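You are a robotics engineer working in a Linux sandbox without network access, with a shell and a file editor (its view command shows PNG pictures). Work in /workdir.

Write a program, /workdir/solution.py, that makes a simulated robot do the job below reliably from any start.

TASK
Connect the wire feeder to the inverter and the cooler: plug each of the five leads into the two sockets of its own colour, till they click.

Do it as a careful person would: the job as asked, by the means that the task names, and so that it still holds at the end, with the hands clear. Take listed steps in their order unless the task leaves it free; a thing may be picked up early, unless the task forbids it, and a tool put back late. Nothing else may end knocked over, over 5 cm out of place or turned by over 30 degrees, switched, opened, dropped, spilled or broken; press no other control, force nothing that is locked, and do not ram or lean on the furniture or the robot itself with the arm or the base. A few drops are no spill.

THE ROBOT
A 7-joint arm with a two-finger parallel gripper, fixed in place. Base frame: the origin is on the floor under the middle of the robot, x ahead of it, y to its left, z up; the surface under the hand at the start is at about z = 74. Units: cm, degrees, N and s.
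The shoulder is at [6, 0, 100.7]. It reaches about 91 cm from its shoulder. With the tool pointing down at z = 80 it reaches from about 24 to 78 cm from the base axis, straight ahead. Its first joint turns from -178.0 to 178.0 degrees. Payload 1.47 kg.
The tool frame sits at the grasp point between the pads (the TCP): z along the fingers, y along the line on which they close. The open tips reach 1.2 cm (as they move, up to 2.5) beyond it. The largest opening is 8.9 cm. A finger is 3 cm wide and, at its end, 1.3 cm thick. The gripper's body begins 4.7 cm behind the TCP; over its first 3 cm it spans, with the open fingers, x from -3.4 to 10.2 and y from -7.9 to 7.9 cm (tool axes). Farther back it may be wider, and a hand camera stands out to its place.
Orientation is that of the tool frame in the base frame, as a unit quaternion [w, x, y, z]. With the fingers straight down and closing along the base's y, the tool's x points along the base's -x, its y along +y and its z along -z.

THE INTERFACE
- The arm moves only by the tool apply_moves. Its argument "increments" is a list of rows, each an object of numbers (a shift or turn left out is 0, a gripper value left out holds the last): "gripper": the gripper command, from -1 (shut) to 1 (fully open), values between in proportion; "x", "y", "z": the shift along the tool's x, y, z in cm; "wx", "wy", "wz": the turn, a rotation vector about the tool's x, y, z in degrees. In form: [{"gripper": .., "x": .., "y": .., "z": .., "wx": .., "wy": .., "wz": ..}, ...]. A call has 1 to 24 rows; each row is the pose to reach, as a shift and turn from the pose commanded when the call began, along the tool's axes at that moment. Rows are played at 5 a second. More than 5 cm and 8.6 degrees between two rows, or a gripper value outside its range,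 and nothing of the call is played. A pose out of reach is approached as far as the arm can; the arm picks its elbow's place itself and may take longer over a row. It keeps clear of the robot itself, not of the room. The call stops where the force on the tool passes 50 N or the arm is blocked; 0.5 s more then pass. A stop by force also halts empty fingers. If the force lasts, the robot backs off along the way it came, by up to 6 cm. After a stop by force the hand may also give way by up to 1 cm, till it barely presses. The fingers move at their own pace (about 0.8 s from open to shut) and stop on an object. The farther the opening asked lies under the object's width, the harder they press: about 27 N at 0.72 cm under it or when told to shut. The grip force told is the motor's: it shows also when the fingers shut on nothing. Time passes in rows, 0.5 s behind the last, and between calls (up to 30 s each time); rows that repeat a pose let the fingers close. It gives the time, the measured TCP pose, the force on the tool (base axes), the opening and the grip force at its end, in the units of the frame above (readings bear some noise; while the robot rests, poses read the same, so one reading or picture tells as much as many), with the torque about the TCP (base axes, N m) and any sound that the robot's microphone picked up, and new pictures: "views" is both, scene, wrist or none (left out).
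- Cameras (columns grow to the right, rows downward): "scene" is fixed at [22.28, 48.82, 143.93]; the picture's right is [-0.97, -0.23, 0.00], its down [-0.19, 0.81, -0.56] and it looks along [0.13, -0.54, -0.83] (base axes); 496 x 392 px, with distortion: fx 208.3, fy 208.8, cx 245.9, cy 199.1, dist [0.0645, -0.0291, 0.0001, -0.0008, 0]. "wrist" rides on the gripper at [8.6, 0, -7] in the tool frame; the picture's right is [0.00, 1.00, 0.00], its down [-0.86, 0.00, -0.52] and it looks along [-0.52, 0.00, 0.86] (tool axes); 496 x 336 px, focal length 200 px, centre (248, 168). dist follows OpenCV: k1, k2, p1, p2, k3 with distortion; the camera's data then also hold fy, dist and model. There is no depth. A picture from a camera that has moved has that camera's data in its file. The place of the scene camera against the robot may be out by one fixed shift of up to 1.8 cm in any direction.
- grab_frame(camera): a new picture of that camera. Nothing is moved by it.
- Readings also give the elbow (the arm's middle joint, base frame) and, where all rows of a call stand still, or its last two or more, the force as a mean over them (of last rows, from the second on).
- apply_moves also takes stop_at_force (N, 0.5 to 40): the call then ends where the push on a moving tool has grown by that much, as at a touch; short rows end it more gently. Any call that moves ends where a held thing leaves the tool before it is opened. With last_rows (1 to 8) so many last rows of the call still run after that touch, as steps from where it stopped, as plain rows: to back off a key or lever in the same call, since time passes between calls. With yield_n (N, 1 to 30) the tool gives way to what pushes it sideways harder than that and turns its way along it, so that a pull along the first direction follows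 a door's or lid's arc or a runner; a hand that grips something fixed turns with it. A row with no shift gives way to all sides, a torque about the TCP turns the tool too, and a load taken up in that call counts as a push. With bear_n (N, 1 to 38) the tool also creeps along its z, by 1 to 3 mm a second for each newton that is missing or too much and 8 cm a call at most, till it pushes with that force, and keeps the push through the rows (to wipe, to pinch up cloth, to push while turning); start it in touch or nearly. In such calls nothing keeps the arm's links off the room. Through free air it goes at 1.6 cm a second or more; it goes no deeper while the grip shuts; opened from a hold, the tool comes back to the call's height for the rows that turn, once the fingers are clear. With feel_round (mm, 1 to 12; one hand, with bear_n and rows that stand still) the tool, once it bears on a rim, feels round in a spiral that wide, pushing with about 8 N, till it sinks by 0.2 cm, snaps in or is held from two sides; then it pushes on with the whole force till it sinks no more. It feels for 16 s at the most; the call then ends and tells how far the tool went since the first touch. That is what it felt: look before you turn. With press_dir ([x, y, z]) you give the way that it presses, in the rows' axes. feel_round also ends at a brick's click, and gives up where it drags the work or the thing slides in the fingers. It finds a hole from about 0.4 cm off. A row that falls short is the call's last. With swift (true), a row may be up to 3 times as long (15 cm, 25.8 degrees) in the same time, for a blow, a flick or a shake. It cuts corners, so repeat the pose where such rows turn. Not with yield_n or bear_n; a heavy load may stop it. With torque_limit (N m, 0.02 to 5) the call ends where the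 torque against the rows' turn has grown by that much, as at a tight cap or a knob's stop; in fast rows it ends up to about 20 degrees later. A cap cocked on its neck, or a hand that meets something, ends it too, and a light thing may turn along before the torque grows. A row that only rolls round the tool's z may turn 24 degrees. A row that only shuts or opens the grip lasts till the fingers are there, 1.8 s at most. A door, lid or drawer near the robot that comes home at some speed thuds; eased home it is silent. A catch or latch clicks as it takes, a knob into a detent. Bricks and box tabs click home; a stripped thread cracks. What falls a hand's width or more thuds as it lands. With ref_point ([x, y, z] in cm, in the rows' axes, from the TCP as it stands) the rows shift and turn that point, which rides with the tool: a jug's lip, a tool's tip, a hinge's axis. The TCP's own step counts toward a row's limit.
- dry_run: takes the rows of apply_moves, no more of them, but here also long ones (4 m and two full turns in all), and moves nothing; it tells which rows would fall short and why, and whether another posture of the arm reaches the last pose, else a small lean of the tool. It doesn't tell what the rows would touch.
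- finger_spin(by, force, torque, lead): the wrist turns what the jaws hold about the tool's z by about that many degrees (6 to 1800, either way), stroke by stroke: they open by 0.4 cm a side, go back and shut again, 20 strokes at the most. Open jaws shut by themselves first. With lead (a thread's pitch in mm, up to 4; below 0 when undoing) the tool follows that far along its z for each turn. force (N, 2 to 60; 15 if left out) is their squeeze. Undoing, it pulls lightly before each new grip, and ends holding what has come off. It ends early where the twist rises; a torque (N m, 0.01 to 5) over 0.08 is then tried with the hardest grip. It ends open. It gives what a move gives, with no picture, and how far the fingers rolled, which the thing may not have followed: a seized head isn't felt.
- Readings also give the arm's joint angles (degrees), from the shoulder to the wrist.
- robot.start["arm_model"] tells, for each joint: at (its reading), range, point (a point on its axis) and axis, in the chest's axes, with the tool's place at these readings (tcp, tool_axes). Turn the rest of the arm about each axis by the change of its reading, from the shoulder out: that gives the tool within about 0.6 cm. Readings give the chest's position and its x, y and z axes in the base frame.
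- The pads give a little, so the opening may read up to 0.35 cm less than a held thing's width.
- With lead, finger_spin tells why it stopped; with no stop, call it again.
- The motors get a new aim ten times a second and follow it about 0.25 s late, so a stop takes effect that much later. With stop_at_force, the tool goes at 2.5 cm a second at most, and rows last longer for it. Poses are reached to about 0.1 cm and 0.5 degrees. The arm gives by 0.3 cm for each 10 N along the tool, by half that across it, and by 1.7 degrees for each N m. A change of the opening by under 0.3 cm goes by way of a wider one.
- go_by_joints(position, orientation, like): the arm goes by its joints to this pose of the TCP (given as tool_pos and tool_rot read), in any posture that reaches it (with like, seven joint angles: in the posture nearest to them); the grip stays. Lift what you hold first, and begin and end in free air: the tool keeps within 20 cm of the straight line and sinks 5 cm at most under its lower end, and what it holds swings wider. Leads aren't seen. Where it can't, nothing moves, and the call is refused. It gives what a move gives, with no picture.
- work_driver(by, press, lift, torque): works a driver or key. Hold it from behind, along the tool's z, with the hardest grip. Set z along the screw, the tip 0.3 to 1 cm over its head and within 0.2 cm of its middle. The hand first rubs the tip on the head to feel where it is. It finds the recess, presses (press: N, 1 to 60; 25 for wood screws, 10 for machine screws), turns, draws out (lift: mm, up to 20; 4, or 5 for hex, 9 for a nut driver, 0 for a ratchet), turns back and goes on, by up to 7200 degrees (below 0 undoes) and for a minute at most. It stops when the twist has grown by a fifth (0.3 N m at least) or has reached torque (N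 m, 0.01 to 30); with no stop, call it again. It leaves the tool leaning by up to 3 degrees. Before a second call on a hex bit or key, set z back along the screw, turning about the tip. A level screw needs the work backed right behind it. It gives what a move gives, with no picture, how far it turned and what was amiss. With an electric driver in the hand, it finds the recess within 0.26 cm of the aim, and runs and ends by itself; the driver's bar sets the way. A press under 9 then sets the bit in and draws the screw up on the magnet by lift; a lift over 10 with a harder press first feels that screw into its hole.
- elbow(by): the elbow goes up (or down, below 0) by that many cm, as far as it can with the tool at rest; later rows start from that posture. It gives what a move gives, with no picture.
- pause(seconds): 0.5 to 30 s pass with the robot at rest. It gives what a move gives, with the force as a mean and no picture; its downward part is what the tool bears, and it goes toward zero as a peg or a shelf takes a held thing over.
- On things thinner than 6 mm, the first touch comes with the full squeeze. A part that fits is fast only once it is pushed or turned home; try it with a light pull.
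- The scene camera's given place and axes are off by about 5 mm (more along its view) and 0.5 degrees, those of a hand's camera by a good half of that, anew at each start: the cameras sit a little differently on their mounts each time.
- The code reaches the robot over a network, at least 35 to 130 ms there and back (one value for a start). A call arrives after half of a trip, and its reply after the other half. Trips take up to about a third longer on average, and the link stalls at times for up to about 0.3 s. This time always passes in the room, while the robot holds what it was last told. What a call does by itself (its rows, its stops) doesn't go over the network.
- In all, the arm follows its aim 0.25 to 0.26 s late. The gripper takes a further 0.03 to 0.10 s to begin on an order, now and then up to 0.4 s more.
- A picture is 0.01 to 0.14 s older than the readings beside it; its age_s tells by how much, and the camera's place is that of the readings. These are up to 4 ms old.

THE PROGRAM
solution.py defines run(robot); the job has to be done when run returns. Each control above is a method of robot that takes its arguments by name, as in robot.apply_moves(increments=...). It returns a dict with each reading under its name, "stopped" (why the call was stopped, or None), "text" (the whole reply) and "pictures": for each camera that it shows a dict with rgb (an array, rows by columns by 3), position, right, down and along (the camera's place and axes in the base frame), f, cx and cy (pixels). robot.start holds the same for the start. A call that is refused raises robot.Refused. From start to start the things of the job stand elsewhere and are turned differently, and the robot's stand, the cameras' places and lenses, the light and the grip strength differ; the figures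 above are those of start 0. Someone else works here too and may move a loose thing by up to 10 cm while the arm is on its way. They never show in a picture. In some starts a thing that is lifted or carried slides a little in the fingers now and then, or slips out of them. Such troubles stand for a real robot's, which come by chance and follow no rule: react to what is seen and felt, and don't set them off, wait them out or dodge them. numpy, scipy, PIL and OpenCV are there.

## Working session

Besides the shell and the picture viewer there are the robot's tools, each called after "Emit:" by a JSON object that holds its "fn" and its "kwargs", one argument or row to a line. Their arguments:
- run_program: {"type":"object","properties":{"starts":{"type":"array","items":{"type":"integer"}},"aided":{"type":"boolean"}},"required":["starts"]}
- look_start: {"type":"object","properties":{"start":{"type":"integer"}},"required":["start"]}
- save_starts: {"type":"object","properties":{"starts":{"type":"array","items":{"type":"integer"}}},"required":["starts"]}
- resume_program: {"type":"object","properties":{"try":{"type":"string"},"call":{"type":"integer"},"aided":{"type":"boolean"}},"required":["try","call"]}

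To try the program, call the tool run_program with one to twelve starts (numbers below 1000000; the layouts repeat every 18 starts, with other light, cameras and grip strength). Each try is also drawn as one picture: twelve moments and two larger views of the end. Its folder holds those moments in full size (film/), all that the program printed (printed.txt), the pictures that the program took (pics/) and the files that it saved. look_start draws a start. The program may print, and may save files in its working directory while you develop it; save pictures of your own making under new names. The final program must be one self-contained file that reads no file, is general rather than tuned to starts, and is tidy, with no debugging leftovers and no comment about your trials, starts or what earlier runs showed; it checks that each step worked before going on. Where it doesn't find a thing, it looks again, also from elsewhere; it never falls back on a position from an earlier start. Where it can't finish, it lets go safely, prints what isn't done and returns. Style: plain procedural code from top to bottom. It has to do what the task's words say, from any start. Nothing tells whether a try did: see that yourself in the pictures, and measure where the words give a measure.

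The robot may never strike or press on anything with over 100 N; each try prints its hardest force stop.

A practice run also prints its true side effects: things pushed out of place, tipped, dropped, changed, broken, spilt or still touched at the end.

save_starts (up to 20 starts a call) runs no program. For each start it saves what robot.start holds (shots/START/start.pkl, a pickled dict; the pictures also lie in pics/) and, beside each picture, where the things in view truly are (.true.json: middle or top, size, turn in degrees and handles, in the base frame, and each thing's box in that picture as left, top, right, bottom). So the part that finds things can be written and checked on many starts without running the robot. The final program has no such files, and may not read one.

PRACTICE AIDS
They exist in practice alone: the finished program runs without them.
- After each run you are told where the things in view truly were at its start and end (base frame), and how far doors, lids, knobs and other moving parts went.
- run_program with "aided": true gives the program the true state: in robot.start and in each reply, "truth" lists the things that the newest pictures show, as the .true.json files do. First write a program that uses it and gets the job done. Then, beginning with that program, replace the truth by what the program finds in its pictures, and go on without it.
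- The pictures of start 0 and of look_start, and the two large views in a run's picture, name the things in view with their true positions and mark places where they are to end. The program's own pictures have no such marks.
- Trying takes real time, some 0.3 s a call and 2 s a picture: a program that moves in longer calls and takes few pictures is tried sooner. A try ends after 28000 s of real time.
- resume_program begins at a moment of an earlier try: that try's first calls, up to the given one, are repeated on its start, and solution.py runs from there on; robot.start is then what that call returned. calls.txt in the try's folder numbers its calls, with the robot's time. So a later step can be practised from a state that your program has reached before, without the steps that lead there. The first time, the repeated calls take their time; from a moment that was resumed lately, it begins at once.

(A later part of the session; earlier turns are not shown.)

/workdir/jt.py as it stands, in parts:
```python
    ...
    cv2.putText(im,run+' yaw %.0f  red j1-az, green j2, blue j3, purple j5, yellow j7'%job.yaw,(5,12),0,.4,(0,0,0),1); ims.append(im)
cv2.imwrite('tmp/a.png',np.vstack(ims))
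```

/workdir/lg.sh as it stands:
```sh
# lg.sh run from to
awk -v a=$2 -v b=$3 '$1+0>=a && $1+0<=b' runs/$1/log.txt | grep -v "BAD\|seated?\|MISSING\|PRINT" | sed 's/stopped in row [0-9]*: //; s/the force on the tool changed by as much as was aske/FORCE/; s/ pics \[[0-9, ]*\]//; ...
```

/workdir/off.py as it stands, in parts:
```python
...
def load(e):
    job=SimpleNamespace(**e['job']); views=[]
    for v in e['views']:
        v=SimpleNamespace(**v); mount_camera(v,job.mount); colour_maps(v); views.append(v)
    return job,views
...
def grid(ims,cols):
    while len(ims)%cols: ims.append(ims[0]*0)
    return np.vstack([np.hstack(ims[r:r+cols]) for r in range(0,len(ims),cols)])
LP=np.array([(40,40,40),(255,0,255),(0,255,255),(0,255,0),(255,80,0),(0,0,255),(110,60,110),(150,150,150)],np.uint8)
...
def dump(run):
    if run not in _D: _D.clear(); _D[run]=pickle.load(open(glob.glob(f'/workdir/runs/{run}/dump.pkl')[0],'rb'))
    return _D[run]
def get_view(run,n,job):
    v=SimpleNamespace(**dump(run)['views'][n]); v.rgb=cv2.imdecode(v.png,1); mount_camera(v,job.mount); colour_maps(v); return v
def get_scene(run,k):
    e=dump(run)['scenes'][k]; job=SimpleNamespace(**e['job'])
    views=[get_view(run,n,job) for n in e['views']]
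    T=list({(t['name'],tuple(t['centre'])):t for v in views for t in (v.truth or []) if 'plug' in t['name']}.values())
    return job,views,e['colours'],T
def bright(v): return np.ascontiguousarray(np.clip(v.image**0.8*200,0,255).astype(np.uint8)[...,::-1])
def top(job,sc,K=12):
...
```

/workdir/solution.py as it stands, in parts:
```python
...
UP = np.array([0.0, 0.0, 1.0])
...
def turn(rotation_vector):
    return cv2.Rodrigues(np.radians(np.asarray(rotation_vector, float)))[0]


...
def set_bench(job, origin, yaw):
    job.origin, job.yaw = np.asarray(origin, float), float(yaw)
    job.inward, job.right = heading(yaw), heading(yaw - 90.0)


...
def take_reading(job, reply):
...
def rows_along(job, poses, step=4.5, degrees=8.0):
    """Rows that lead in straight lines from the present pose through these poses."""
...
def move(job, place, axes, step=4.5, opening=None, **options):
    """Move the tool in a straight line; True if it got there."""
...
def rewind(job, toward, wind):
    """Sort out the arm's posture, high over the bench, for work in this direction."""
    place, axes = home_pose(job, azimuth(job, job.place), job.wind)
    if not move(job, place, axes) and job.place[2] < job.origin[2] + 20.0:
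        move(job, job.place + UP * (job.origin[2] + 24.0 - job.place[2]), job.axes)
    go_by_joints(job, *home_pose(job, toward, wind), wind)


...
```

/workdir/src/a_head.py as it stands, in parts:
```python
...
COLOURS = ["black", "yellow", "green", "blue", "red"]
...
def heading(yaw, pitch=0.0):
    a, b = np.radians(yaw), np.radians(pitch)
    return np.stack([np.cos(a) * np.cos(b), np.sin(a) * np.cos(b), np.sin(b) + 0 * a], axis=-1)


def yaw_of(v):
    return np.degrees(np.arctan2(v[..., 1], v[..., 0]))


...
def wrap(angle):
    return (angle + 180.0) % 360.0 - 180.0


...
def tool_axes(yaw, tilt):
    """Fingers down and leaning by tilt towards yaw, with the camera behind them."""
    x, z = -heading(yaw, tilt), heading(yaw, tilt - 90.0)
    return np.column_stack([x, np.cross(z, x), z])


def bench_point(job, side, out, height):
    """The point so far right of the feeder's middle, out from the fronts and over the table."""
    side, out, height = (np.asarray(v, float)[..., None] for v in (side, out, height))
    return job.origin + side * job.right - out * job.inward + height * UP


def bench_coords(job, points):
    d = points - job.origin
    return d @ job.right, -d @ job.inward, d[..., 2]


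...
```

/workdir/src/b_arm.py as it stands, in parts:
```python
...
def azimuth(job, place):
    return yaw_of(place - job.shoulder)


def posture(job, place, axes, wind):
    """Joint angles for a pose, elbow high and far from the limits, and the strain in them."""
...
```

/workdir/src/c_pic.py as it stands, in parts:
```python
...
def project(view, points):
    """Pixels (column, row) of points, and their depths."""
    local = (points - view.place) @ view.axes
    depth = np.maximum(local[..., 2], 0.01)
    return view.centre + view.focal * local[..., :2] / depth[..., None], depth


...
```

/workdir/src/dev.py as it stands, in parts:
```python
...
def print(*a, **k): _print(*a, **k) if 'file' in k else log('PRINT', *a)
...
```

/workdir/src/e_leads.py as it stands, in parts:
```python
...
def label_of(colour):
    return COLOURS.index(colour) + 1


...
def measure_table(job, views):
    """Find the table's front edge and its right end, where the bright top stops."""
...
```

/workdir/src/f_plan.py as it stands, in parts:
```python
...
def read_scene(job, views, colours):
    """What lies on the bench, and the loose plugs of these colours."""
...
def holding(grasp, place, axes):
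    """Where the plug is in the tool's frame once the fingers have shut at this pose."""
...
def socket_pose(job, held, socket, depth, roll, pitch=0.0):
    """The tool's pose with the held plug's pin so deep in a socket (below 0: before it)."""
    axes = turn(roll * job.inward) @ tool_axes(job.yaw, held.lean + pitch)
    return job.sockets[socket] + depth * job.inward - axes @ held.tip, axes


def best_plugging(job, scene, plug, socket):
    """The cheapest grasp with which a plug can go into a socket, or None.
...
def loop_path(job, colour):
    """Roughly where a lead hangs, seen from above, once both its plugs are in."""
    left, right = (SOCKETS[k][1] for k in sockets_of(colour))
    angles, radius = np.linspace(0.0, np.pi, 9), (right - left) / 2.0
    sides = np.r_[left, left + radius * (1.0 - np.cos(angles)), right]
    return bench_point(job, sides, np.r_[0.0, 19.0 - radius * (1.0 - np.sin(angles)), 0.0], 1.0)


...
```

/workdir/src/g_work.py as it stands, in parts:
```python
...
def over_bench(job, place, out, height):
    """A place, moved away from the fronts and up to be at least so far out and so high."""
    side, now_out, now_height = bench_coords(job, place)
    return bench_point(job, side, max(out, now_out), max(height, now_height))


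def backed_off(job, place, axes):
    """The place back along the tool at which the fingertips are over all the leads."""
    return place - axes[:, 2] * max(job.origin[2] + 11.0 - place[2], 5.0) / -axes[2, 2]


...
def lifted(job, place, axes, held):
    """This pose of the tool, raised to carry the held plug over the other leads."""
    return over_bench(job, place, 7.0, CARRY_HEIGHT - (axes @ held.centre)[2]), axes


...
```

```bash
cd /workdir && cat > rc.py <<'EOF'
from off import *
for a in sys.argv[1:]:
    run,k,sock=a.split(':'); job,views,cols,T=get_scene(run,int(k)); sock=int(sock)
    sc=read_scene(job,views,cols)
    print(run,'shoulder',np.array(bench_coords(job,job.shoulder)),'yaw %.0f'%job.yaw, job.arm['range'] if a==sys.argv[1] else '')
    for plug in sc.plugs[cols[0]]:
        g=best_plugging(job,sc,plug,sock)
        if g is None: continue
        held=holding(g,g.place,g.axes); front,axes=socket_pose(job,held,sock,-3.5,g.roll)
        hover=backed_off(job,g.place,g.axes)
        print(' plug',np.array(bench_coords(job,plug.centre)),'wind',g.wind)
        for n,(p,ax) in dict(above=(over_bench(job,hover,12,13),g.axes),hover=(hover,g.axes),grasp=(g.place,g.axes),lift=lifted(job,g.place,g.axes,held),front=lifted(job,front,axes,held),home=socket_pose(job,held,sock,2.0,g.roll)).items():
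            j,st=posture(job,p,ax,g.wind)
            print('   %-6s'%n,np.array(bench_coords(job,p)),'r %.0f tw %.0f'%(np.linalg.norm((p-job.shoulder)[:2]),wrap(yaw_of(ax[:,1])-90-azimuth(job,p))),np.round(j).astype(int),'%.0f'%st)
EOF
OMP_NUM_THREADS=1 python rc.py 011_start11:27:1 011_start17:7:5 011_start1:23:9 011_start4:31:4; grep -n "dry_run" runs/011_start11/calls.txt | tail -3 | cut -c1-300
```

```text
011_start11 shoulder [-4.81 59.37 26.67] yaw 45 [[-175.0, 175.0], [-116.0, 118.0], [-175.0, 175.0], [-3.0, 181.0], [-175.0, 175.0], [-95.0, 178.0], [-175.0, 175.0]]
 plug [-16.25   6.51   0.92] wind -1
   above  [-14.88  12.    13.  ] r 48 tw 7 [ -31   24   86  138  -48   27 -154] 4
   hover  [-14.88  10.52  11.  ] r 50 tw 7 [ -19   24   73  136  -49   23 -153] 3
   grasp  [-15.84   7.7    2.96] r 53 tw 7 [  21   28   30  129  -50   10 -150] 0
   lift   [-15.84   7.7   10.04] r 53 tw 7 [  -6   26   61  130  -48   23 -153] 3
   front  [-25.48   7.86  10.02] r 55 tw -22 [  67   16    1  125  -24   20 -136] 0
   home   [-25.48   2.36   7.05] r 61 tw -20 [  64   28    2  114  -24   20 -139] 0
011_start17 shoulder [-8.95 52.63 26.77] yaw -0 
 plug [-8.39 12.75  1.07] wind 1
   above  [-8.76 17.36 13.  ] r 35 tw -4 [-36 -33  47 165  50  23 151] 9
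   hover  [-8.76 17.36 11.  ] r 35 tw -4 [-36 -27  49 166  53  17 149] 10
   grasp  [-8.49 14.04  2.98] r 39 tw -4 [ 29  12 -15 145 116  -5  82] 0
   lift   [-8.49 14.04  9.91] r 39 tw -4 [-47 -17  57 160  49  10 150] 4
   front  [-0.01  7.83  9.95] r 46 tw 11 [ 10   1 -20 148  21  11 150] 0
   home   [-0.01  2.33  6.95] r 51 tw 10 [  5  15 -13 136  33  10 142] 0
011_start1 shoulder [-14.79  59.39  26.69] yaw 45 
 plug [-10.59  21.39   1.05] wind 1
   above  [-11.14  27.5   13.  ] r 32 tw 1 [ 15 -41  38 174  59  22 140] 18
   hover  [-11.14  27.5   11.  ] r 32 tw 1 [ 16 -33  40 173  66  15 134] 17
   grasp  [-10.77  23.42   3.  ] r 36 tw 1 [ 84   8 -37 148 148   2  41] 0
   lift   [-10.77  23.42   9.95] r 36 tw 1 [ 26 -16  26 167  57   1 137] 11
   front  [26.74  8.39 10.16] r 66 tw 39 [  0  34   3  96  21  36 122] 0
   home   [26.74  2.89  7.17] r 70 tw 36 [  4  45   3  84  19  37 127] 0
 plug [-15.54  15.1    2.41] wind 1
   above  [-17.8   22.34  13.  ] r 37 tw -18 [  3 -36  69 164  73  12 154] 8
   hover  [-17.8   22.34  11.  ] r 37 tw -18 [112  -6 -36 157  94 -25 123] 1
   grasp  [-16.73  17.7    3.62] r 42 tw -16 [117  26 -55 140 148   3  71] 0
   lift   [-16.73  17.7    9.21] r 42 tw -16 [126   6 -59 156  68 -15 147] 0
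   front  [26.74  9.27  9.4 ] r 65 tw 40 [ -6  33   9 103  34  28 108] 0
   home   [26.74  3.77  6.41] r 69 tw 37 [ -1  43   8  92  30  27 114] 0
011_start4 shoulder [-24.03  52.63  26.71] yaw -0 
 plug [-28.4   19.82   0.9 ] wind 1
   above  [-28.57  25.7   13.  ] r 27 tw -11 [-24 -69  53 176  61  52 156] 20
   hover  [-28.57  25.7   11.  ] r 27 tw -11 [-23 -63  57 177  65  44 155] inf
   grasp  [-28.48  22.62   2.96] r 30 tw -10 [ 93  -5 -64 173  58 -17 151] 17
   lift   [-28.48  22.62  10.06] r 30 tw -10 [-27 -44  56 173  64  29 152] 17
   front  [-5.5   9.39 10.06] r 47 tw 23 [-25   4   2 143  30  16 130] 0
   home   [-5.5   3.89  7.08] r 52 tw 21 [-21  16   1 133  30  13 132] 0
 plug [-22.94  21.42   0.91] wind 1
   above  [-22.83  27.25  13.  ] r 25 tw 4 [-27 -70  38 177  51  51 144] inf
   hover  [-22.83  27.25  11.  ] r 25 tw 4 [-26 -67  43 177  58  47 143] inf
   grasp  [-22.89  24.2    2.96] r 28 tw 3 [ 91 -24 -77 173  71 -29 116] 17
   lift   [-22.89  24.2   10.06] r 28 tw 3 [-27 -44  41 177  58  29 139] inf
   front  [-5.5   9.38 10.05] r 47 tw 23 [-25   4   2 143  30  16 130] 0
   home   [-5.5   3.88  7.06] r 52 tw 21 [-21  16   1 133  30  13 132] 0
791:791 1309.4 s dry_run
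797:797 1325.1 s dry_run
801:801 1331.5 s dry_run
```

```bash
cd /workdir && cat > mkexp.py <<'EOF'
from off import *
cases={}
for a in ['011_start11:27:1','011_start17:7:5','011_start1:23:9']:
    run,k,sock=a.split(':'); job,views,cols,T=get_scene(run,int(k)); sock=int(sock)
    sc=read_scene(job,views,cols); plug=sc.plugs[cols[0]][0]
    g=best_plugging(job,sc,plug,sock)
    held=holding(g,g.place,g.axes); front,axes=socket_pose(job,held,sock,-3.5,g.roll)
    hover=backed_off(job,g.place,g.axes)
    poses=[(over_bench(job,hover,12,13),g.axes),(hover,g.axes),(g.place,g.axes),lifted(job,g.place,g.axes,held),lifted(job,front,axes,held),socket_pose(job,held,sock,2.0,g.roll)]
    cases[tuple(np.round(dump(run)['track'][0][1],1))]=dict(origin=job.origin.tolist(),yaw=job.yaw,wind=g.wind,poses=[(p.tolist(),ax.tolist()) for p,ax in poses],n=run)
src=''.join(open(f).read() for f in sorted(glob.glob('src/[a-c]_*.py')))
src+='''
CASES=%r
def run(robot):
    job = SimpleNamespace(robot=robot, arm=robot.start["arm_model"], chest=np.array(robot.start["chest position"]), mount=np.zeros(6), heard=[])
    job.shoulder = job.chest + job.arm["point"][0]
    take_reading(job, robot.start)
    for c in CASES:
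        set_bench(job,c['origin'],c['yaw'])
        poses=[(np.array(p),np.array(a)) for p,a in c['poses']]
        # same place relative to the shoulder, turned away from the machines
        R=turn((170-azimuth(job,poses[2][0])-30)*UP*0)
        rewind(job,azimuth(job,poses[0][0]),c['wind'])
        print(c['n'],'home',np.round(job.reply['joint angles']).tolist())
        print('  from home:',robot.dry_run(increments=rows_along(job,poses,100,45))['text'][:600])
        move(job,poses[0][0]+3*UP,poses[0][1])
        print('  above',np.round(job.reply['joint angles']).tolist())
        print('  from above:',robot.dry_run(increments=rows_along(job,poses[1:],100,45))['text'][:600])
        print('  one by one:',['fall short' not in robot.dry_run(increments=rows_along(job,[p],100,45))['text'] for p in poses])
''' % [{k:(float(v) if k=='yaw' else v) for k,v in c.items()} for c in cases.values() if c['n']!='011_start17']
open('solution.py','w').write(src)
EOF
OMP_NUM_THREADS=1 python mkexp.py
```

```text
(no output)
```

Emit:
{"fn": "run_program", "kwargs": {
  "starts": [11],
  "aided": true
}}

```text
start 11: the program ran to its end; ended at 21 s after 22 calls; force stops 0; side effects: none; picture: runs/012_start11/film.png
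truly, at the start (base frame, cm): yellow control lead middle [12.9, 41.7, 74.5]; yellow plug middle [19.5, 51.8, 74.9], turned -48.0 degrees; yellow plug middle [23.5, 47.4, 74.9], turned -47.0 degrees; black power lead middle [31.3, 35.0, 74.6]; black plug middle [38.3, 44.6, 75.1], turned -50.0 degrees; black plug middle [42.1, 40.0, 75.1], turned -50.0 degrees; red water hose middle [34.7, 17.5, 74.5]; red plug middle [39.8, 28.3, 74.8], turned -40.0 degrees; red plug middle [44.4, 24.5, 74.8], turned -40.0 degrees; green gas hose middle [52.0, 13.9, 74.5]; green plug middle [56.4, 25.0, 74.8], turned -36.0 degrees; green plug middle [61.3, 21.5, 74.8], turned -36.0 degrees; blue water hose middle [59.4, 5.4, 74.5]; blue plug middle [64.2, 16.4, 74.8], turned -38.0 degrees; blue plug middle [68.9, 12.7, 74.8], turned -38.0 degrees
truly, at the end (base frame, cm): yellow control lead middle [12.9, 41.7, 74.5]; yellow plug middle [19.5, 51.8, 74.9], turned -48.0 degrees; yellow plug middle [23.5, 47.4, 74.9], turned -47.0 degrees; black power lead middle [31.3, 35.0, 74.6]; black plug middle [38.3, 44.6, 75.1], turned -50.0 degrees; black plug middle [42.1, 40.0, 75.1], turned -50.0 degrees; red water hose middle [34.7, 17.5, 74.5]; red plug middle [39.8, 28.3, 74.8], turned -40.0 degrees; red plug middle [44.4, 24.5, 74.8], turned -40.0 degrees; green gas hose middle [52.0, 13.9, 74.5]; green plug middle [56.4, 25.0, 74.8], turned -36.0 degrees; green plug middle [61.3, 21.5, 74.8], turned -36.0 degrees; blue water hose middle [59.4, 5.4, 74.5]; blue plug middle [64.2, 16.4, 74.8], turned -38.0 degrees; blue plug middle [68.9, 12.7, 74.8], turned -38.0 degrees
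011_start11 home [75.0, -35.0, -11.0, 127.0, -9.0, 83.0, -151.0]
  from home: would fall short: row 5, 6 (row 5: joint 1 at its end (1 is at the shoulder); short by 1.5 cm and 3.0 degrees; another posture of the arm reaches the last pose)
  above [128.0, -10.0, -72.0, 140.0, -15.0, 24.0, -176.0]
  from above: would fall short: row 4, 5 (row 4: joint 1 at its end (1 is at the shoulder); short by 1.3 cm and 3.0 degrees; another posture of the arm reaches the last pose)
  one by one: [True, True, True, True, False, False]
011_start1 home [20.0, -35.0, 12.0, 127.0, 9.0, 84.0, 151.0]
  from home: would fall short: row 3 (row 3: joint 7 at its end (1 is at the shoulder); short by 2.1 cm and 0.0 degrees; another posture of the arm reaches the last pose)
  above [25.0, -46.0, 21.0, 174.0, 32.0, 25.0, 157.0]
  from above: would fall short: row 2 (row 2: joint 7 at its end (1 is at the shoulder); short by 2.2 cm and 0.0 degrees; another posture of the arm reaches the last pose)
  one by one: [True, True, False, True, True, True]
```

```bash
cd /workdir && python - <<'EOF'
import json,glob
for f in ['shots/0/pics/000_scene.true.json']+glob.glob('shots/0/*.true.json')+glob.glob('start0/pics/*true*'):
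    try: d=json.load(open(f))
    except Exception as e: continue
    for t in (d if isinstance(d,list) else d.get('things',d)): print({k:v for k,v in t.items() if k!='box'})
    break
EOF
OMP_NUM_THREADS=1 python - <<'EOF'
import os; os.chdir('/workdir')
exec(open('off.py').read())
for r in sorted(glob.glob('runs/011_*')):
    job=SimpleNamespace(**dump(r[5:])['job']); print(r[5:],np.array(bench_coords(job,job.shoulder)),round(job.yaw))
job=SimpleNamespace(**dump('011_start0')['job'])
for h in (3,7,11,15,36,42):
    row=[]
    for r in (26,30,34,38,42,46,50,56,62,70):
        p=job.shoulder+r*heading(20.); p[2]=job.origin[2]+h
        ax=tool_axes(20.,21. if h<30 else 5.)@turn([0,0,-60])
        j,st=posture(job,p,ax,1); row.append('%4.0f,%3.0f,%3.0f%s'%(j[1],j[3],j[5],'!' if st>99 else ' '))
    print(h,' '.join(row))
EOF
```

```text
{'name': 'yellow control lead', 'centre': [14.1, 37.2, 74.5], 'corners': [[23.2, 38.6, 74.9], [20.4, 44.0, 74.9], [7.2, 35.8, 74.3], [9.1, 32.3, 74.3]], 'top_z': 74.9}
{'name': 'yellow plug', 'centre': [23.0, 45.3, 74.9], 'size': [1.8, 1.8, 6.1], 'yaw': -62.0, 'tilt': 90, 'foot_top_z': [74.0, 75.8]}
{'name': 'yellow plug', 'centre': [25.8, 40.0, 74.9], 'size': [1.8, 1.8, 6.1], 'yaw': -62.0, 'tilt': 90, 'foot_top_z': [74.0, 75.8]}
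{'name': 'black power lead', 'centre': [26.9, 27.0, 74.6], 'corners': [[35.9, 28.8, 75.1], [32.9, 34.0, 75.1], [20.2, 26.0, 74.4], [22.6, 21.6, 74.4]], 'top_z': 75.1}
{'name': 'black plug', 'centre': [35.4, 35.4, 75.1], 'size': [2.2, 2.2, 6.1], 'yaw': -60.0, 'tilt': 90, 'foot_top_z': [74.0, 76.2]}
{'name': 'black plug', 'centre': [38.4, 30.2, 75.1], 'size': [2.2, 2.2, 6.1], 'yaw': -60.0, 'tilt': 90, 'foot_top_z': [74.0, 76.2]}
{'name': 'red water hose', 'centre': [40.6, 23.8, 74.5], 'corners': [[49.7, 24.5, 74.8], [47.3, 30.0, 74.8], [33.4, 22.8, 74.3], [35.1, 19.3, 74.3]], 'top_z': 74.8}
{'name': 'red plug', 'centre': [50.1, 31.1, 74.8], 'size': [1.7, 1.7, 6.1], 'yaw': -67.0, 'tilt': 90, 'foot_top_z': [74.0, 75.7]}
{'name': 'red plug', 'centre': [52.4, 25.6, 74.8], 'size': [1.7, 1.7, 6.1], 'yaw': -66.0, 'tilt': 90, 'foot_top_z': [74.0, 75.7]}
{'name': 'green gas hose', 'centre': [49.8, 3.9, 74.5], 'corners': [[47.0, -2.7, 74.3], [57.5, 8.8, 74.8], [52.8, 12.5, 74.8], [44.0, 0.5, 74.4]], 'top_z': 74.8}
{'name': 'green plug', 'centre': [54.7, 14.9, 74.8], 'size': [1.7, 1.7, 6.1], 'yaw': -38.0, 'tilt': 90, 'foot_top_z': [74.0, 75.7]}
{'name': 'green plug', 'centre': [59.4, 11.1, 74.8], 'size': [1.7, 1.7, 6.1], 'yaw': -38.0, 'tilt': 90, 'foot_top_z': [74.0, 75.7]}
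{'name': 'blue water hose', 'centre': [57.0, -0.7, 74.5], 'corners': [[65.8, 1.9, 74.8], [62.3, 6.8, 74.8], [50.2, -3.1, 74.3], [52.5, -6.2, 74.3]], 'top_z': 74.8}
{'name': 'blue plug', 'centre': [64.7, 8.5, 74.8], 'size': [1.7, 1.7, 6.1], 'yaw': -55.0, 'tilt': 90, 'foot_top_z': [74.0, 75.7]}
{'name': 'blue plug', 'centre': [68.2, 3.6, 74.8], 'size': [1.7, 1.7, 6.1], 'yaw': -55.0, 'tilt': 90, 'foot_top_z': [74.0, 75.7]}
011_start0 [-9.79 59.31 26.69] 45
011_start1 [-14.79  59.39  26.69] 45
011_start11 [-4.81 59.37 26.67] 45
011_start14 [-19.81  59.36  26.71] 45
011_start16 [-9.02 52.66 26.71] 0
011_start17 [-8.95 52.63 26.77] 0
011_start2 [-18.97  52.62  26.74] 0
011_start3 [-14.09  62.52  26.78] 0
011_start4 [-24.03  52.63  26.71] 0
011_start5 [-19.77  59.45  26.76] 45
011_start7 [-14.86  59.33  26.71] 45
011_start9 [-14.11  52.6   26.75] 0
3  -20,177,-26!   -7,177,-15    -0,171,-12     5,163,-10    10,156, -7    15,148, -4    19,140, -0    27,127,  6    35,112, 12    47, 90, 22 
7  -42,177, 21!  -22,177,  5   -13,172,  1    -6,164,  0     1,156,  2     7,148,  4    12,140,  6    21,127, 11    29,113, 17    42, 90, 26 
11  -60,177, 34!  -37,177, 18!  -24,171, 13   -15,163, 11    -7,156, 11    -0,148, 12     6,140, 13    16,127, 17    25,112, 22    39, 90, 31 
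15  -64,177, 42!  -46,175, 30   -33,168, 24   -23,161, 21   -14,154, 19    -6,146, 19     1,138, 20    11,125, 23    21,111, 27    35, 88, 36 
36  -46,134, 87   -38,130, 84   -31,125, 81   -23,119, 79   -15,112, 78    -8,105, 78     0, 96, 79    13, 80, 82    29, 58, 89    47, 31, 95!
42  -42,122, 96   -35,118, 93   -28,113, 90   -21,107, 89   -13,100, 88    -5, 92, 88     3, 83, 89    17, 65, 94    46, 18,111!   42, 32, 97!
```

View /workdir/start0/pics/000_scene.png

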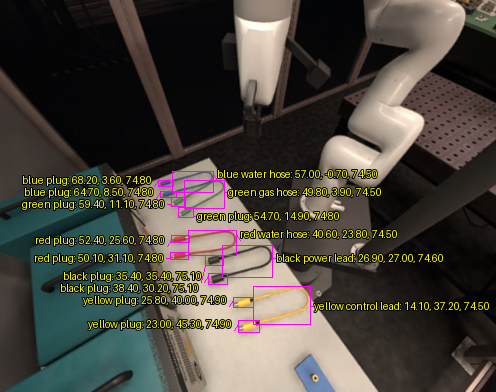

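```bash
cd /workdir && sh lg.sh 011_start7 985 1140; ls runs/011_start7/film; OMP_NUM_THREADS=1 python - <<'EOF'
exec(open('/workdir/off.py').read())
D=dump('011_start7'); job=SimpleNamespace(**D['job'])
for x in D['track']:
    if 1005<x[0]<1060: print('%.1f'%x[0],np.array(bench_coords(job,np.array(x[1]))),x[3],x[4])
ns=[n for n,v in enumerate(D['views']) if v['clock']>1005][:4]
ims=[]
for n in ns:
    v=get_view('011_start7',n,job); im=bright(v); cv2.putText(im,'%.0f'%v.clock,(5,15),0,.5,(0,255,255),1); ims.append(im)
cv2.imwrite('tmp/a.png',grid(ims,2))
EOF
```

```text
 992.1 scene 34 plugged [1, 4, 6, 7, 8, 9]
 992.1 == work green [14.3 4.5 1. ] y11 p5 s0.61 f0.70 n14 -> socket 2
1000.9 scene 35 plugged [1, 4, 6, 7, 8, 9]
1000.9 green [14.3 4.5 1. ] y11 p5 s0.64 f0.72 n14 err [-0.4 0. 0.1 0.1 2.2]
1000.9 green [10.4 6.8 1. ] y54 p-4 s0.54 f0.62 n14 err [-0.4 -0. 0.1 0.1 0.6]
1000.9 shifting cost 11.1 wind 1 open 1.8 body 0 roll None at [15.7 11.4 2.6]
1012.9 . FORCE [15.8 11.4 3.6] F [-0.2, 0.2, 3.0] w 1.78
1015.1 took 0.38 firm False lean -5 short 1.02
1015.1 spot [ 2.4 15. 2.6]
1026.2 . the held thing left the tool; the commanded pose is [ 2.6 14.8 10.7] F [0.4, 0.4, -0.4] w 0.0
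1030.3 !! TROUBLE it slipped out of the fingers
1045.2 scene 36 plugged [1, 4, 6, 7, 8, 9]
1045.2 == work green [13.6 3.3 1.1] y-7 p-5 s0.62 f0.69 n14 -> socket 2
1054.8 scene 37 plugged [1, 4, 6, 7, 8, 9]
1054.8 green [3.4 9.1 4.7] y62 p7 s0.81 f0.81 n14 err [-0.2 -0. -0. -0.8 -0.5]
1054.8 green [13.6 3.3 1.1] y-7 p-4 s0.53 f0.70 n14 err [-0.3 0. 0. 1.7 -3.2]
1054.8 shifting cost 5.4 wind 1 open 1.8 body 0 roll None at [12.5 16.2 3.7]
1066.7 took 0.6 firm False lean 4 short 0.09
1066.7 spot [ 5.2 26.9 3.7]
1073.2 . FORCE [11.4 17.2 10.6] F [3.1, 2.5, -1.7] w 0.6
1081.8 . the force on the tool passed its limit at 56 N (the [14.6 16.4 15.6] F [0.5, -4.1, 1.7] w 5.47
1092.9 scene 38 plugged [1, 4, 6, 7, 8, 9]
1092.9 == work green [12.9 4.4 1.1] y-1 p-5 s0.61 f0.61 n14 -> socket 2
1103.1 scene 39 plugged [1, 4, 6, 7, 8, 9]
1103.1 green [12.8 4.4 1.1] y-0 p-4 s0.53 f0.59 n14 err [-0.3 -0. 0.1 1.7 -0.1]
1103.1 green [14.8 3.9 1. ] y10 p4 s0.45 f0.55 n14 err [-0.3 0.1 0. -0.6 2.2]
1103.1 shifting cost 4.4 wind 1 open 1.8 body 0 roll None at [12.7 16.4 3.6]
1116.1 took 0.59 firm False lean 4 short 0.03
1116.1 spot [ 2.1 19.8 3.6]
1123.6 . FORCE [10.5 17. 10.5] F [4.6, 0.6, -1.5] w 0.59
1131.0 END plugged [1, 4, 6, 7, 8, 9]
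00_0s.png
01_39s.png
02_80s.png
03_122s.png
04_171s.png
05_238s.png
06_397s.png
07_558s.png
08_731s.png
09_856s.png
10_999s.png
11_1131s.png
1005.6 [15.6  11.35 10.82] [0.5, 0.5, -0.1] 8.9
1007.2 [15.81 11.45 10.85] [-0.1, 0.8, 0.0] 8.9
1008.9 [15.81 11.45 10.85] [0.4, -0.2, 1.0] 1.78
1012.9 [15.76 11.41  3.62] [-0.2, 0.2, 3.0] 1.78
1014.1 [15.8  11.41  3.61] [0.8, -0.9, 2.6] 0.38
1015.1 [15.8  11.41  3.61] [-0.2, -1.0, 2.4] 0.38
1019.9 [15.72 11.48 10.35] [-0.1, -0.6, -0.9] 0.3
1026.2 [ 2.59 14.78 10.67] [0.4, 0.4, -0.4] 0.0
1027.2 [ 2.6  14.76 10.68] [-0.2, -0.3, 0.7] 0.0
1028.4 [ 2.6  14.76 10.68] [0.8, 0.5, 0.5] 1.79
1029.5 [ 2.66 14.83 15.71] [-0.3, -0.9, 0.5] 1.79
1030.3 [ 2.62 14.81 15.68] [-0.4, 0.3, -0.1] 1.79
1033.0 [24.7  19.94 20.96] [-0.3, -0.3, 0.0] 8.88
1034.6 [24.84 20.04 20.98] [0.2, 0.4, 0.6] 8.88
1037.0 [ 9.17 11.23 22.06] [0.8, -0.1, 0.0] 8.88
1038.6 [ 9.09 11.16 22.09] [-0.4, 0.1, -0.9] 8.88
1040.5 [-8.78 20.88 20.91] [0.5, 0.7, 0.7] 8.88
1041.3 [-8.76 20.86 20.91] [0.4, -0.1, 0.5] 8.88
1043.6 [-24.34  12.07  20.78] [-0.6, -0.7, -0.4] 8.88
1045.2 [-24.34  12.07  20.78] [-0.3, 0.3, -0.5] 8.88
1049.3 [ 5.68 10.67 13.88] [0.0, -0.6, 0.6] 8.88
1050.1 [ 5.65 10.68 13.9 ] [0.3, -1.0, 0.2] 8.88
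1051.7 [13.5  16.18 12.18] [0.0, -0.7, -0.6] 8.88
1052.4 [13.51 16.18 12.18] [-0.1, 0.1, -0.3] 8.88
1054.0 [21.63 10.93 14.02] [0.6, 0.5, 0.4] 8.88
1054.8 [21.62 10.92 14.07] [-0.1, 0.7, -0.2] 8.88
1057.9 [12.7  16.11 12.87] [0.3, 1.1, -0.4] 8.88
1058.8 [12.55 16.23 10.99] [0.0, -0.4, -0.3] 8.88
1059.5 [12.52 16.23 10.97] [0.3, -0.5, -0.3] 8.88
```

View /workdir/tmp/a.png

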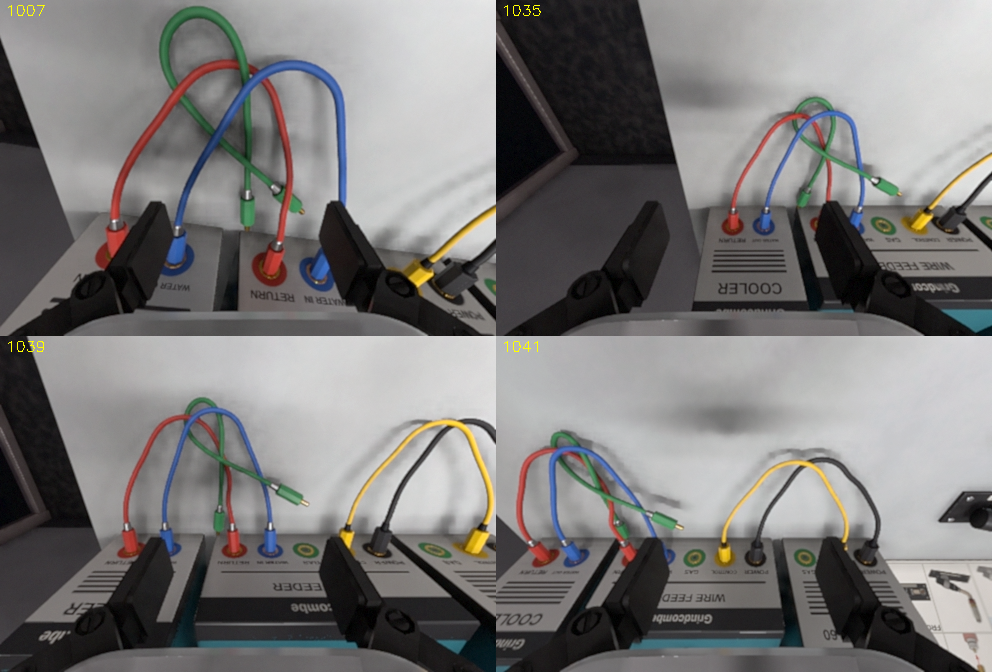

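```bash
cd /workdir && cat > tops.py <<'EOF'
# tops.py run:scene ... -> small top views
from off import *
ims=[]
for a in sys.argv[1:]:
    run,k=a.split(':'); job,views,cols,T=get_scene(run,int(k))
    sc=read_scene(job,views,COLOURS); im=top(job,sc,6)
    for c in COLOURS:
        s,o,_=bench_coords(job,loop_path(job,c)); cv2.polylines(im,[np.column_stack([(s+46)*6,o*6]).astype(np.int32)],False,tuple(int(x*.45) for x in LP[label_of(c)]),1)
    cv2.putText(im,a+' robot %.0f'%bench_coords(job,job.shoulder)[0],(5,198),0,.4,(255,255,255),1); ims.append(im)
cv2.imwrite('tmp/a.png',grid(ims,3))
EOF
OMP_NUM_THREADS=1 python tops.py $(for k in 0 1 2 3 4 5 7 9 11 14 16 17; do echo 011_start$k:0; done)
```

```text
(no output)
```

View /workdir/tmp/a.png

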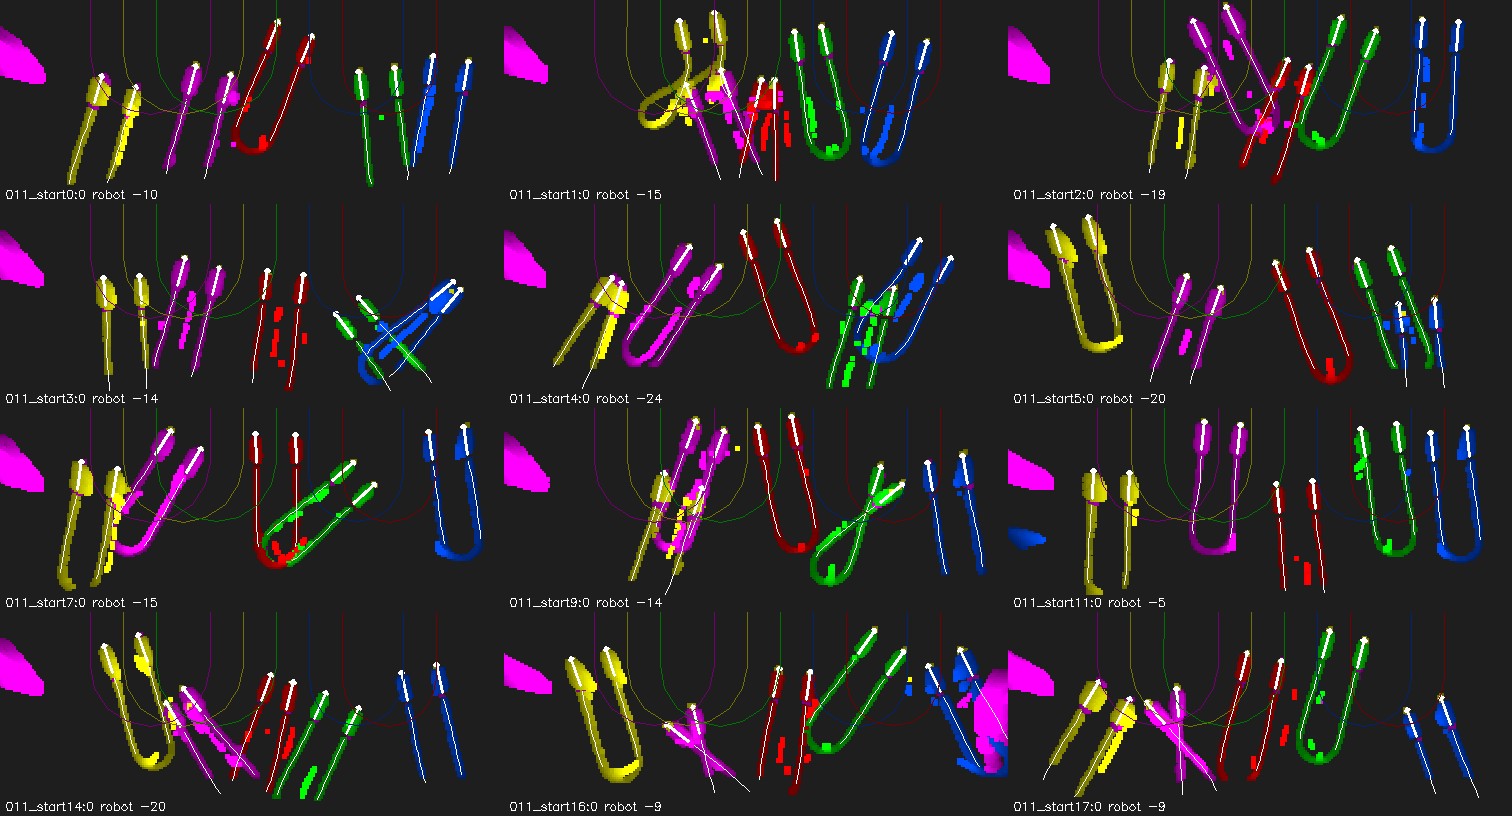

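```bash
cd /workdir && grep -h "scene" runs/011_start{0,2,11,14,16,17}/log.txt | awk '{k=$0; sub(/.*plugged/,"",k); if (k!=p) print $2,$3,k; p=k}' | tr '\n' ';' | sed 's/scene 0 /\nscene 0 /g; s/, /,/g; s/scene //g'; echo; OMP_NUM_THREADS=1 python - <<'EOF'
exec(open('/workdir/off.py').read())
for k in (0,1,2,3,4,5,7,9,11,14,16,17):
    job,views,cols,T=get_scene('011_start%d'%k,0); a=(job.table_end,job.table_depth); measure_table(job,views); print(k,a,job.table_end,job.table_depth)
EOF
```

```text
0  [];2  [2];4  [2,5];6  [2,5,6];8  [2,5,6,8];10  [2,5,6,7,8];30  [2,4,5,6,7,8];32  [1,2,4,5,6,7,8];
0  [];2  [4];4  [1,4];6  [1,2,4];16  [1,2,4,6];18  [1,2,4,6,8];20  [1,2,4,6,8,9];24  [1,2,4,5,6,8,9];26  [1,2,4,5,6,7,8,9];
0  [];2  [6];8  [6,8];10  [2,6,8];12  [2,5,6,8];14  [2,5,6,8,9];16  [0,2,5,6,8,9];18  [2,5,6,8,9];22  [2,4,5,6,8,9];
0  [];2  [9];4  [7,9];6  [2,7,9];8  [2,5,7,9];14  [2,5,7,8,9];24  [2,4,5,7,8,9];26  [1,2,4,5,7,8,9];
0  [];2  [2];12  [2,5];14  [2,5,6];16  [2,5,6,8];20  [2,5,6,8,9];22  [2,5,6,7,8,9];24  [2,4,5,6,7,8,9];32  [1,2,4,5,6,7,8,9];
0  [];2  [2];12  [2,6];14  [2,6,8];16  [2,6,8,9];20  [2,6,7,8,9];22  [2,5,6,7,8,9];24  [2,4,5,6,7,8,9];26  [1,2,4,5,6,7,8,9];
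0 (np.float64(35.75), np.float64(30.75)) 35.75 30.75
1 (np.float64(35.75), np.float64(30.25)) 35.75 30.25
2 (np.float64(35.75), np.float64(31.0)) 35.75 31.0
3 (np.float64(35.75), np.float64(31.25)) 35.75 31.25
4 (np.float64(35.75), np.float64(30.25)) 35.75 30.25
5 (np.float64(35.75), np.float64(30.75)) 35.75 30.75
7 (np.float64(35.75), np.float64(30.75)) 35.75 30.75
9 (np.float64(35.75), np.float64(31.25)) 35.75 31.25
11 (np.float64(35.75), np.float64(30.0)) 35.75 30.0
14 (np.float64(35.75), np.float64(31.0)) 35.75 31.0
16 (np.float64(52.75), np.float64(30.5)) 52.75 30.5
17 (np.float64(35.75), np.float64(30.75)) 35.75 30.75
```

```bash
cd /workdir && OMP_NUM_THREADS=1 python tops.py 011_start0:2 011_start0:10 011_start0:32 011_start2:4 011_start2:6 011_start2:26 011_start11:2 011_start11:10 011_start14:2 011_start16:2 011_start17:2 011_start17:14 && cp tmp/a.png tmp/b.png && OMP_NUM_THREADS=1 python - <<'EOF'
exec(open('/workdir/off.py').read())
job,views,cols,T=get_scene('011_start16',0)
cv2.imwrite('tmp/c.png',grid([bright(v) for v in views],4)[:, :, :])
a=cv2.imread('tmp/b.png'); c=cv2.resize(cv2.imread('tmp/c.png'),(a.shape[1],256)); cv2.imwrite('tmp/a.png',np.vstack([a,c]))
EOF
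```

```text
(no output)
```

View /workdir/tmp/a.png

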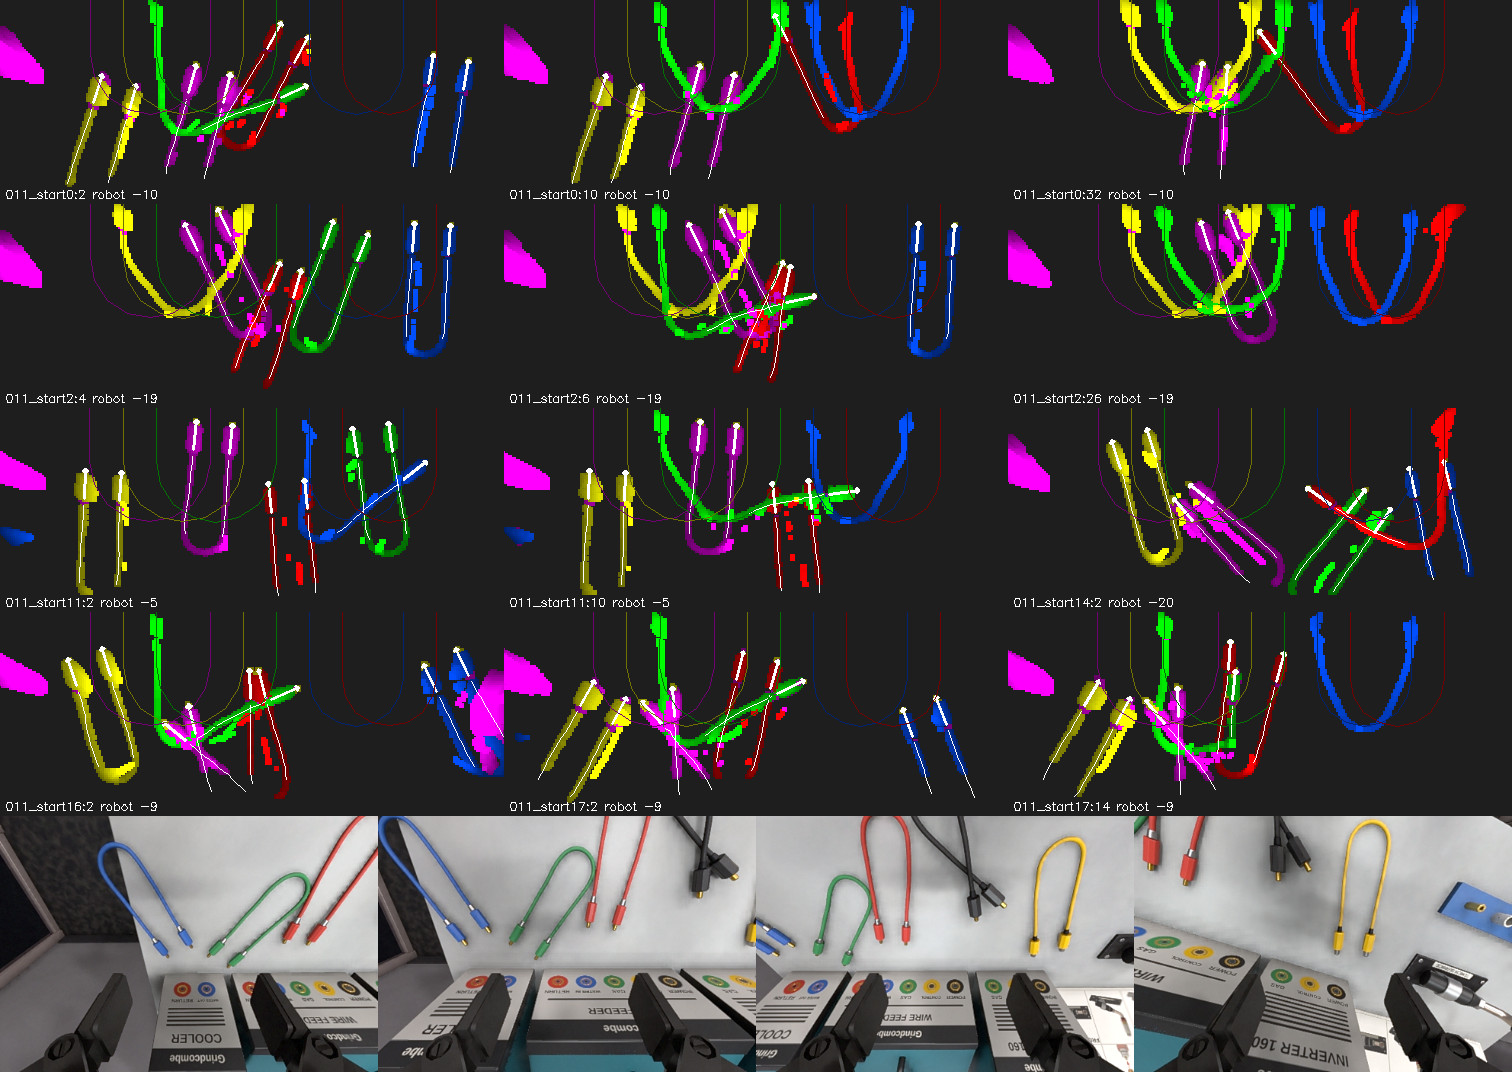

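```bash
cd /workdir && sh lg.sh 011_start3 700 790; OMP_NUM_THREADS=1 python - <<'EOF'
exec(open('/workdir/off.py').read())
D=dump('011_start7'); job=SimpleNamespace(**D['job'])
for x in D['track']:
    if 1066<x[0]<1085 or x[0]>1116: print('%.1f'%x[0],np.array(bench_coords(job,np.array(x[1]))),x[3],x[4])
a=cv2.imread('runs/011_start7/film/11_1131s.png'); print(a.shape)
v=get_view('011_start7',0,job); im=bright(v)
for o in (30,35,40,45): 
    cv2.polylines(im,[project(v,bench_point(job,np.arange(-40,36.),o,0))[0].astype(np.int32)],False,(0,255,255),1)
h=500; a=cv2.resize(a,(a.shape[1]*h//a.shape[0],h)); im=cv2.resize(im,(496*h//336,h))
cv2.imwrite('tmp/a.png',np.hstack([a,im]))
EOF
```

```text
 703.6 scene 18 plugged [1, 2, 4, 6, 8]
 703.6 == work green [-5.3 17.6 0.8] y-38 p0 s0.79 f0.73 n7 -> socket 5
 716.6 scene 19 plugged [1, 2, 4, 6, 8]
 716.6 green [-5.4 17.6 0.8] y-37 p0 s0.89 f0.81 n7 err [-0.1 -0.1 -0.1 0.6 0. ]
 716.6 plug_in cost 12.0 wind 1 open 3.6 body 1 roll 0.0 at [-6.5 19.4 3. ]
 729.0 . FORCE [-6.5 19.5 3.5] F [1.4, -0.3, 2.0] w 3.64
 731.1 took 1.66 firm False lean 29 short 0.53
 731.1 spot [-1.1 20.7 3. ]
 734.6 . the held thing left the tool; the commanded pose is [-6.6 19.5 4.5] F [0.1, 0.5, -0.7] w 0.0
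 738.3 . None REACH [-8. 22.6 10.5] F [0.0, 0.1, 0.9] w 3.57 [-74, -25, 83, 157, 71, 8, 150]
 739.0 !! TROUBLE it slipped out of the fingers
 749.5 scene 20 plugged [1, 2, 4, 6, 8]
 749.5 == work green [-5.3 16.8 0.9] y-29 p0 s0.83 f0.77 n7 -> socket 5
 760.6 scene 21 plugged [1, 2, 4, 6, 8]
 760.6 green [-5.3 16.8 0.9] y-29 p0 s0.88 f0.79 n7 err [-0.2 -0.1 -0.1 0.2 0.3]
 760.6 plug_in cost 8.6 wind 1 open 3.0 body 1 roll 0.0 at [-6.4 18.9 3. ]
 772.3 . FORCE [-6.5 18.9 3.4] F [-0.5, -0.1, 2.2] w 3.04
 774.4 took 1.35 firm False lean 21 short 0.61
 774.4 spot [-2.2 20.9 3. ]
 778.4 . the held thing left the tool; the commanded pose is [-6.5 19. 5. ] F [-0.2, 0.4, -0.3] w 0.0
 782.6 !! TROUBLE it slipped out of the fingers
1066.7 [12.56 16.11  3.78] [0.3, -0.6, -0.4] 0.6
1071.6 [12.4  16.24 10.63] [-0.7, 0.1, -0.8] 0.6
1073.2 [11.39 17.17 10.64] [3.1, 2.5, -1.7] 0.6
1076.6 [11.66 17.26  3.78] [1.9, 2.0, 1.9] 0.6
1077.5 [11.68 17.26  3.76] [2.6, 1.3, 1.6] 0.6
1078.5 [11.64 17.25  3.69] [2.5, 1.7, 0.8] 1.75
1079.9 [11.65 17.09 10.97] [7.4, 5.1, -4.2] 1.79
1080.7 [11.48 16.51 13.67] [14.7, 11.8, -11.5] 1.84
1081.8 [14.59 16.36 15.58] [0.5, -4.1, 1.7] 5.47
1082.6 [14.65 16.34 15.57] [-0.2, 0.0, 0.6] 4.14
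1084.8 [ 9.01 10.93 22.16] [0.0, 0.4, 0.2] 8.89
1116.1 [12.56 16.28  3.66] [0.2, 0.1, -0.6] 0.59
1121.6 [12.68 16.39 10.59] [0.7, -0.5, -0.6] 0.59
1123.6 [10.46 16.95 10.54] [4.6, 0.6, -1.5] 0.59
1126.9 [10.34 17.13  3.67] [1.2, -0.1, -0.3] 0.59
1127.9 [10.34 17.09  3.72] [0.6, 0.2, 0.4] 0.59
1128.9 [10.37 17.09  3.72] [0.9, -1.0, -0.1] 1.77
1130.3 [10.22 16.67 10.81] [8.4, 6.0, -4.1] 1.77
1131.0 [10.09 15.99 13.66] [21.7, 14.2, -16.7] 1.85
(400, 640, 3)
```

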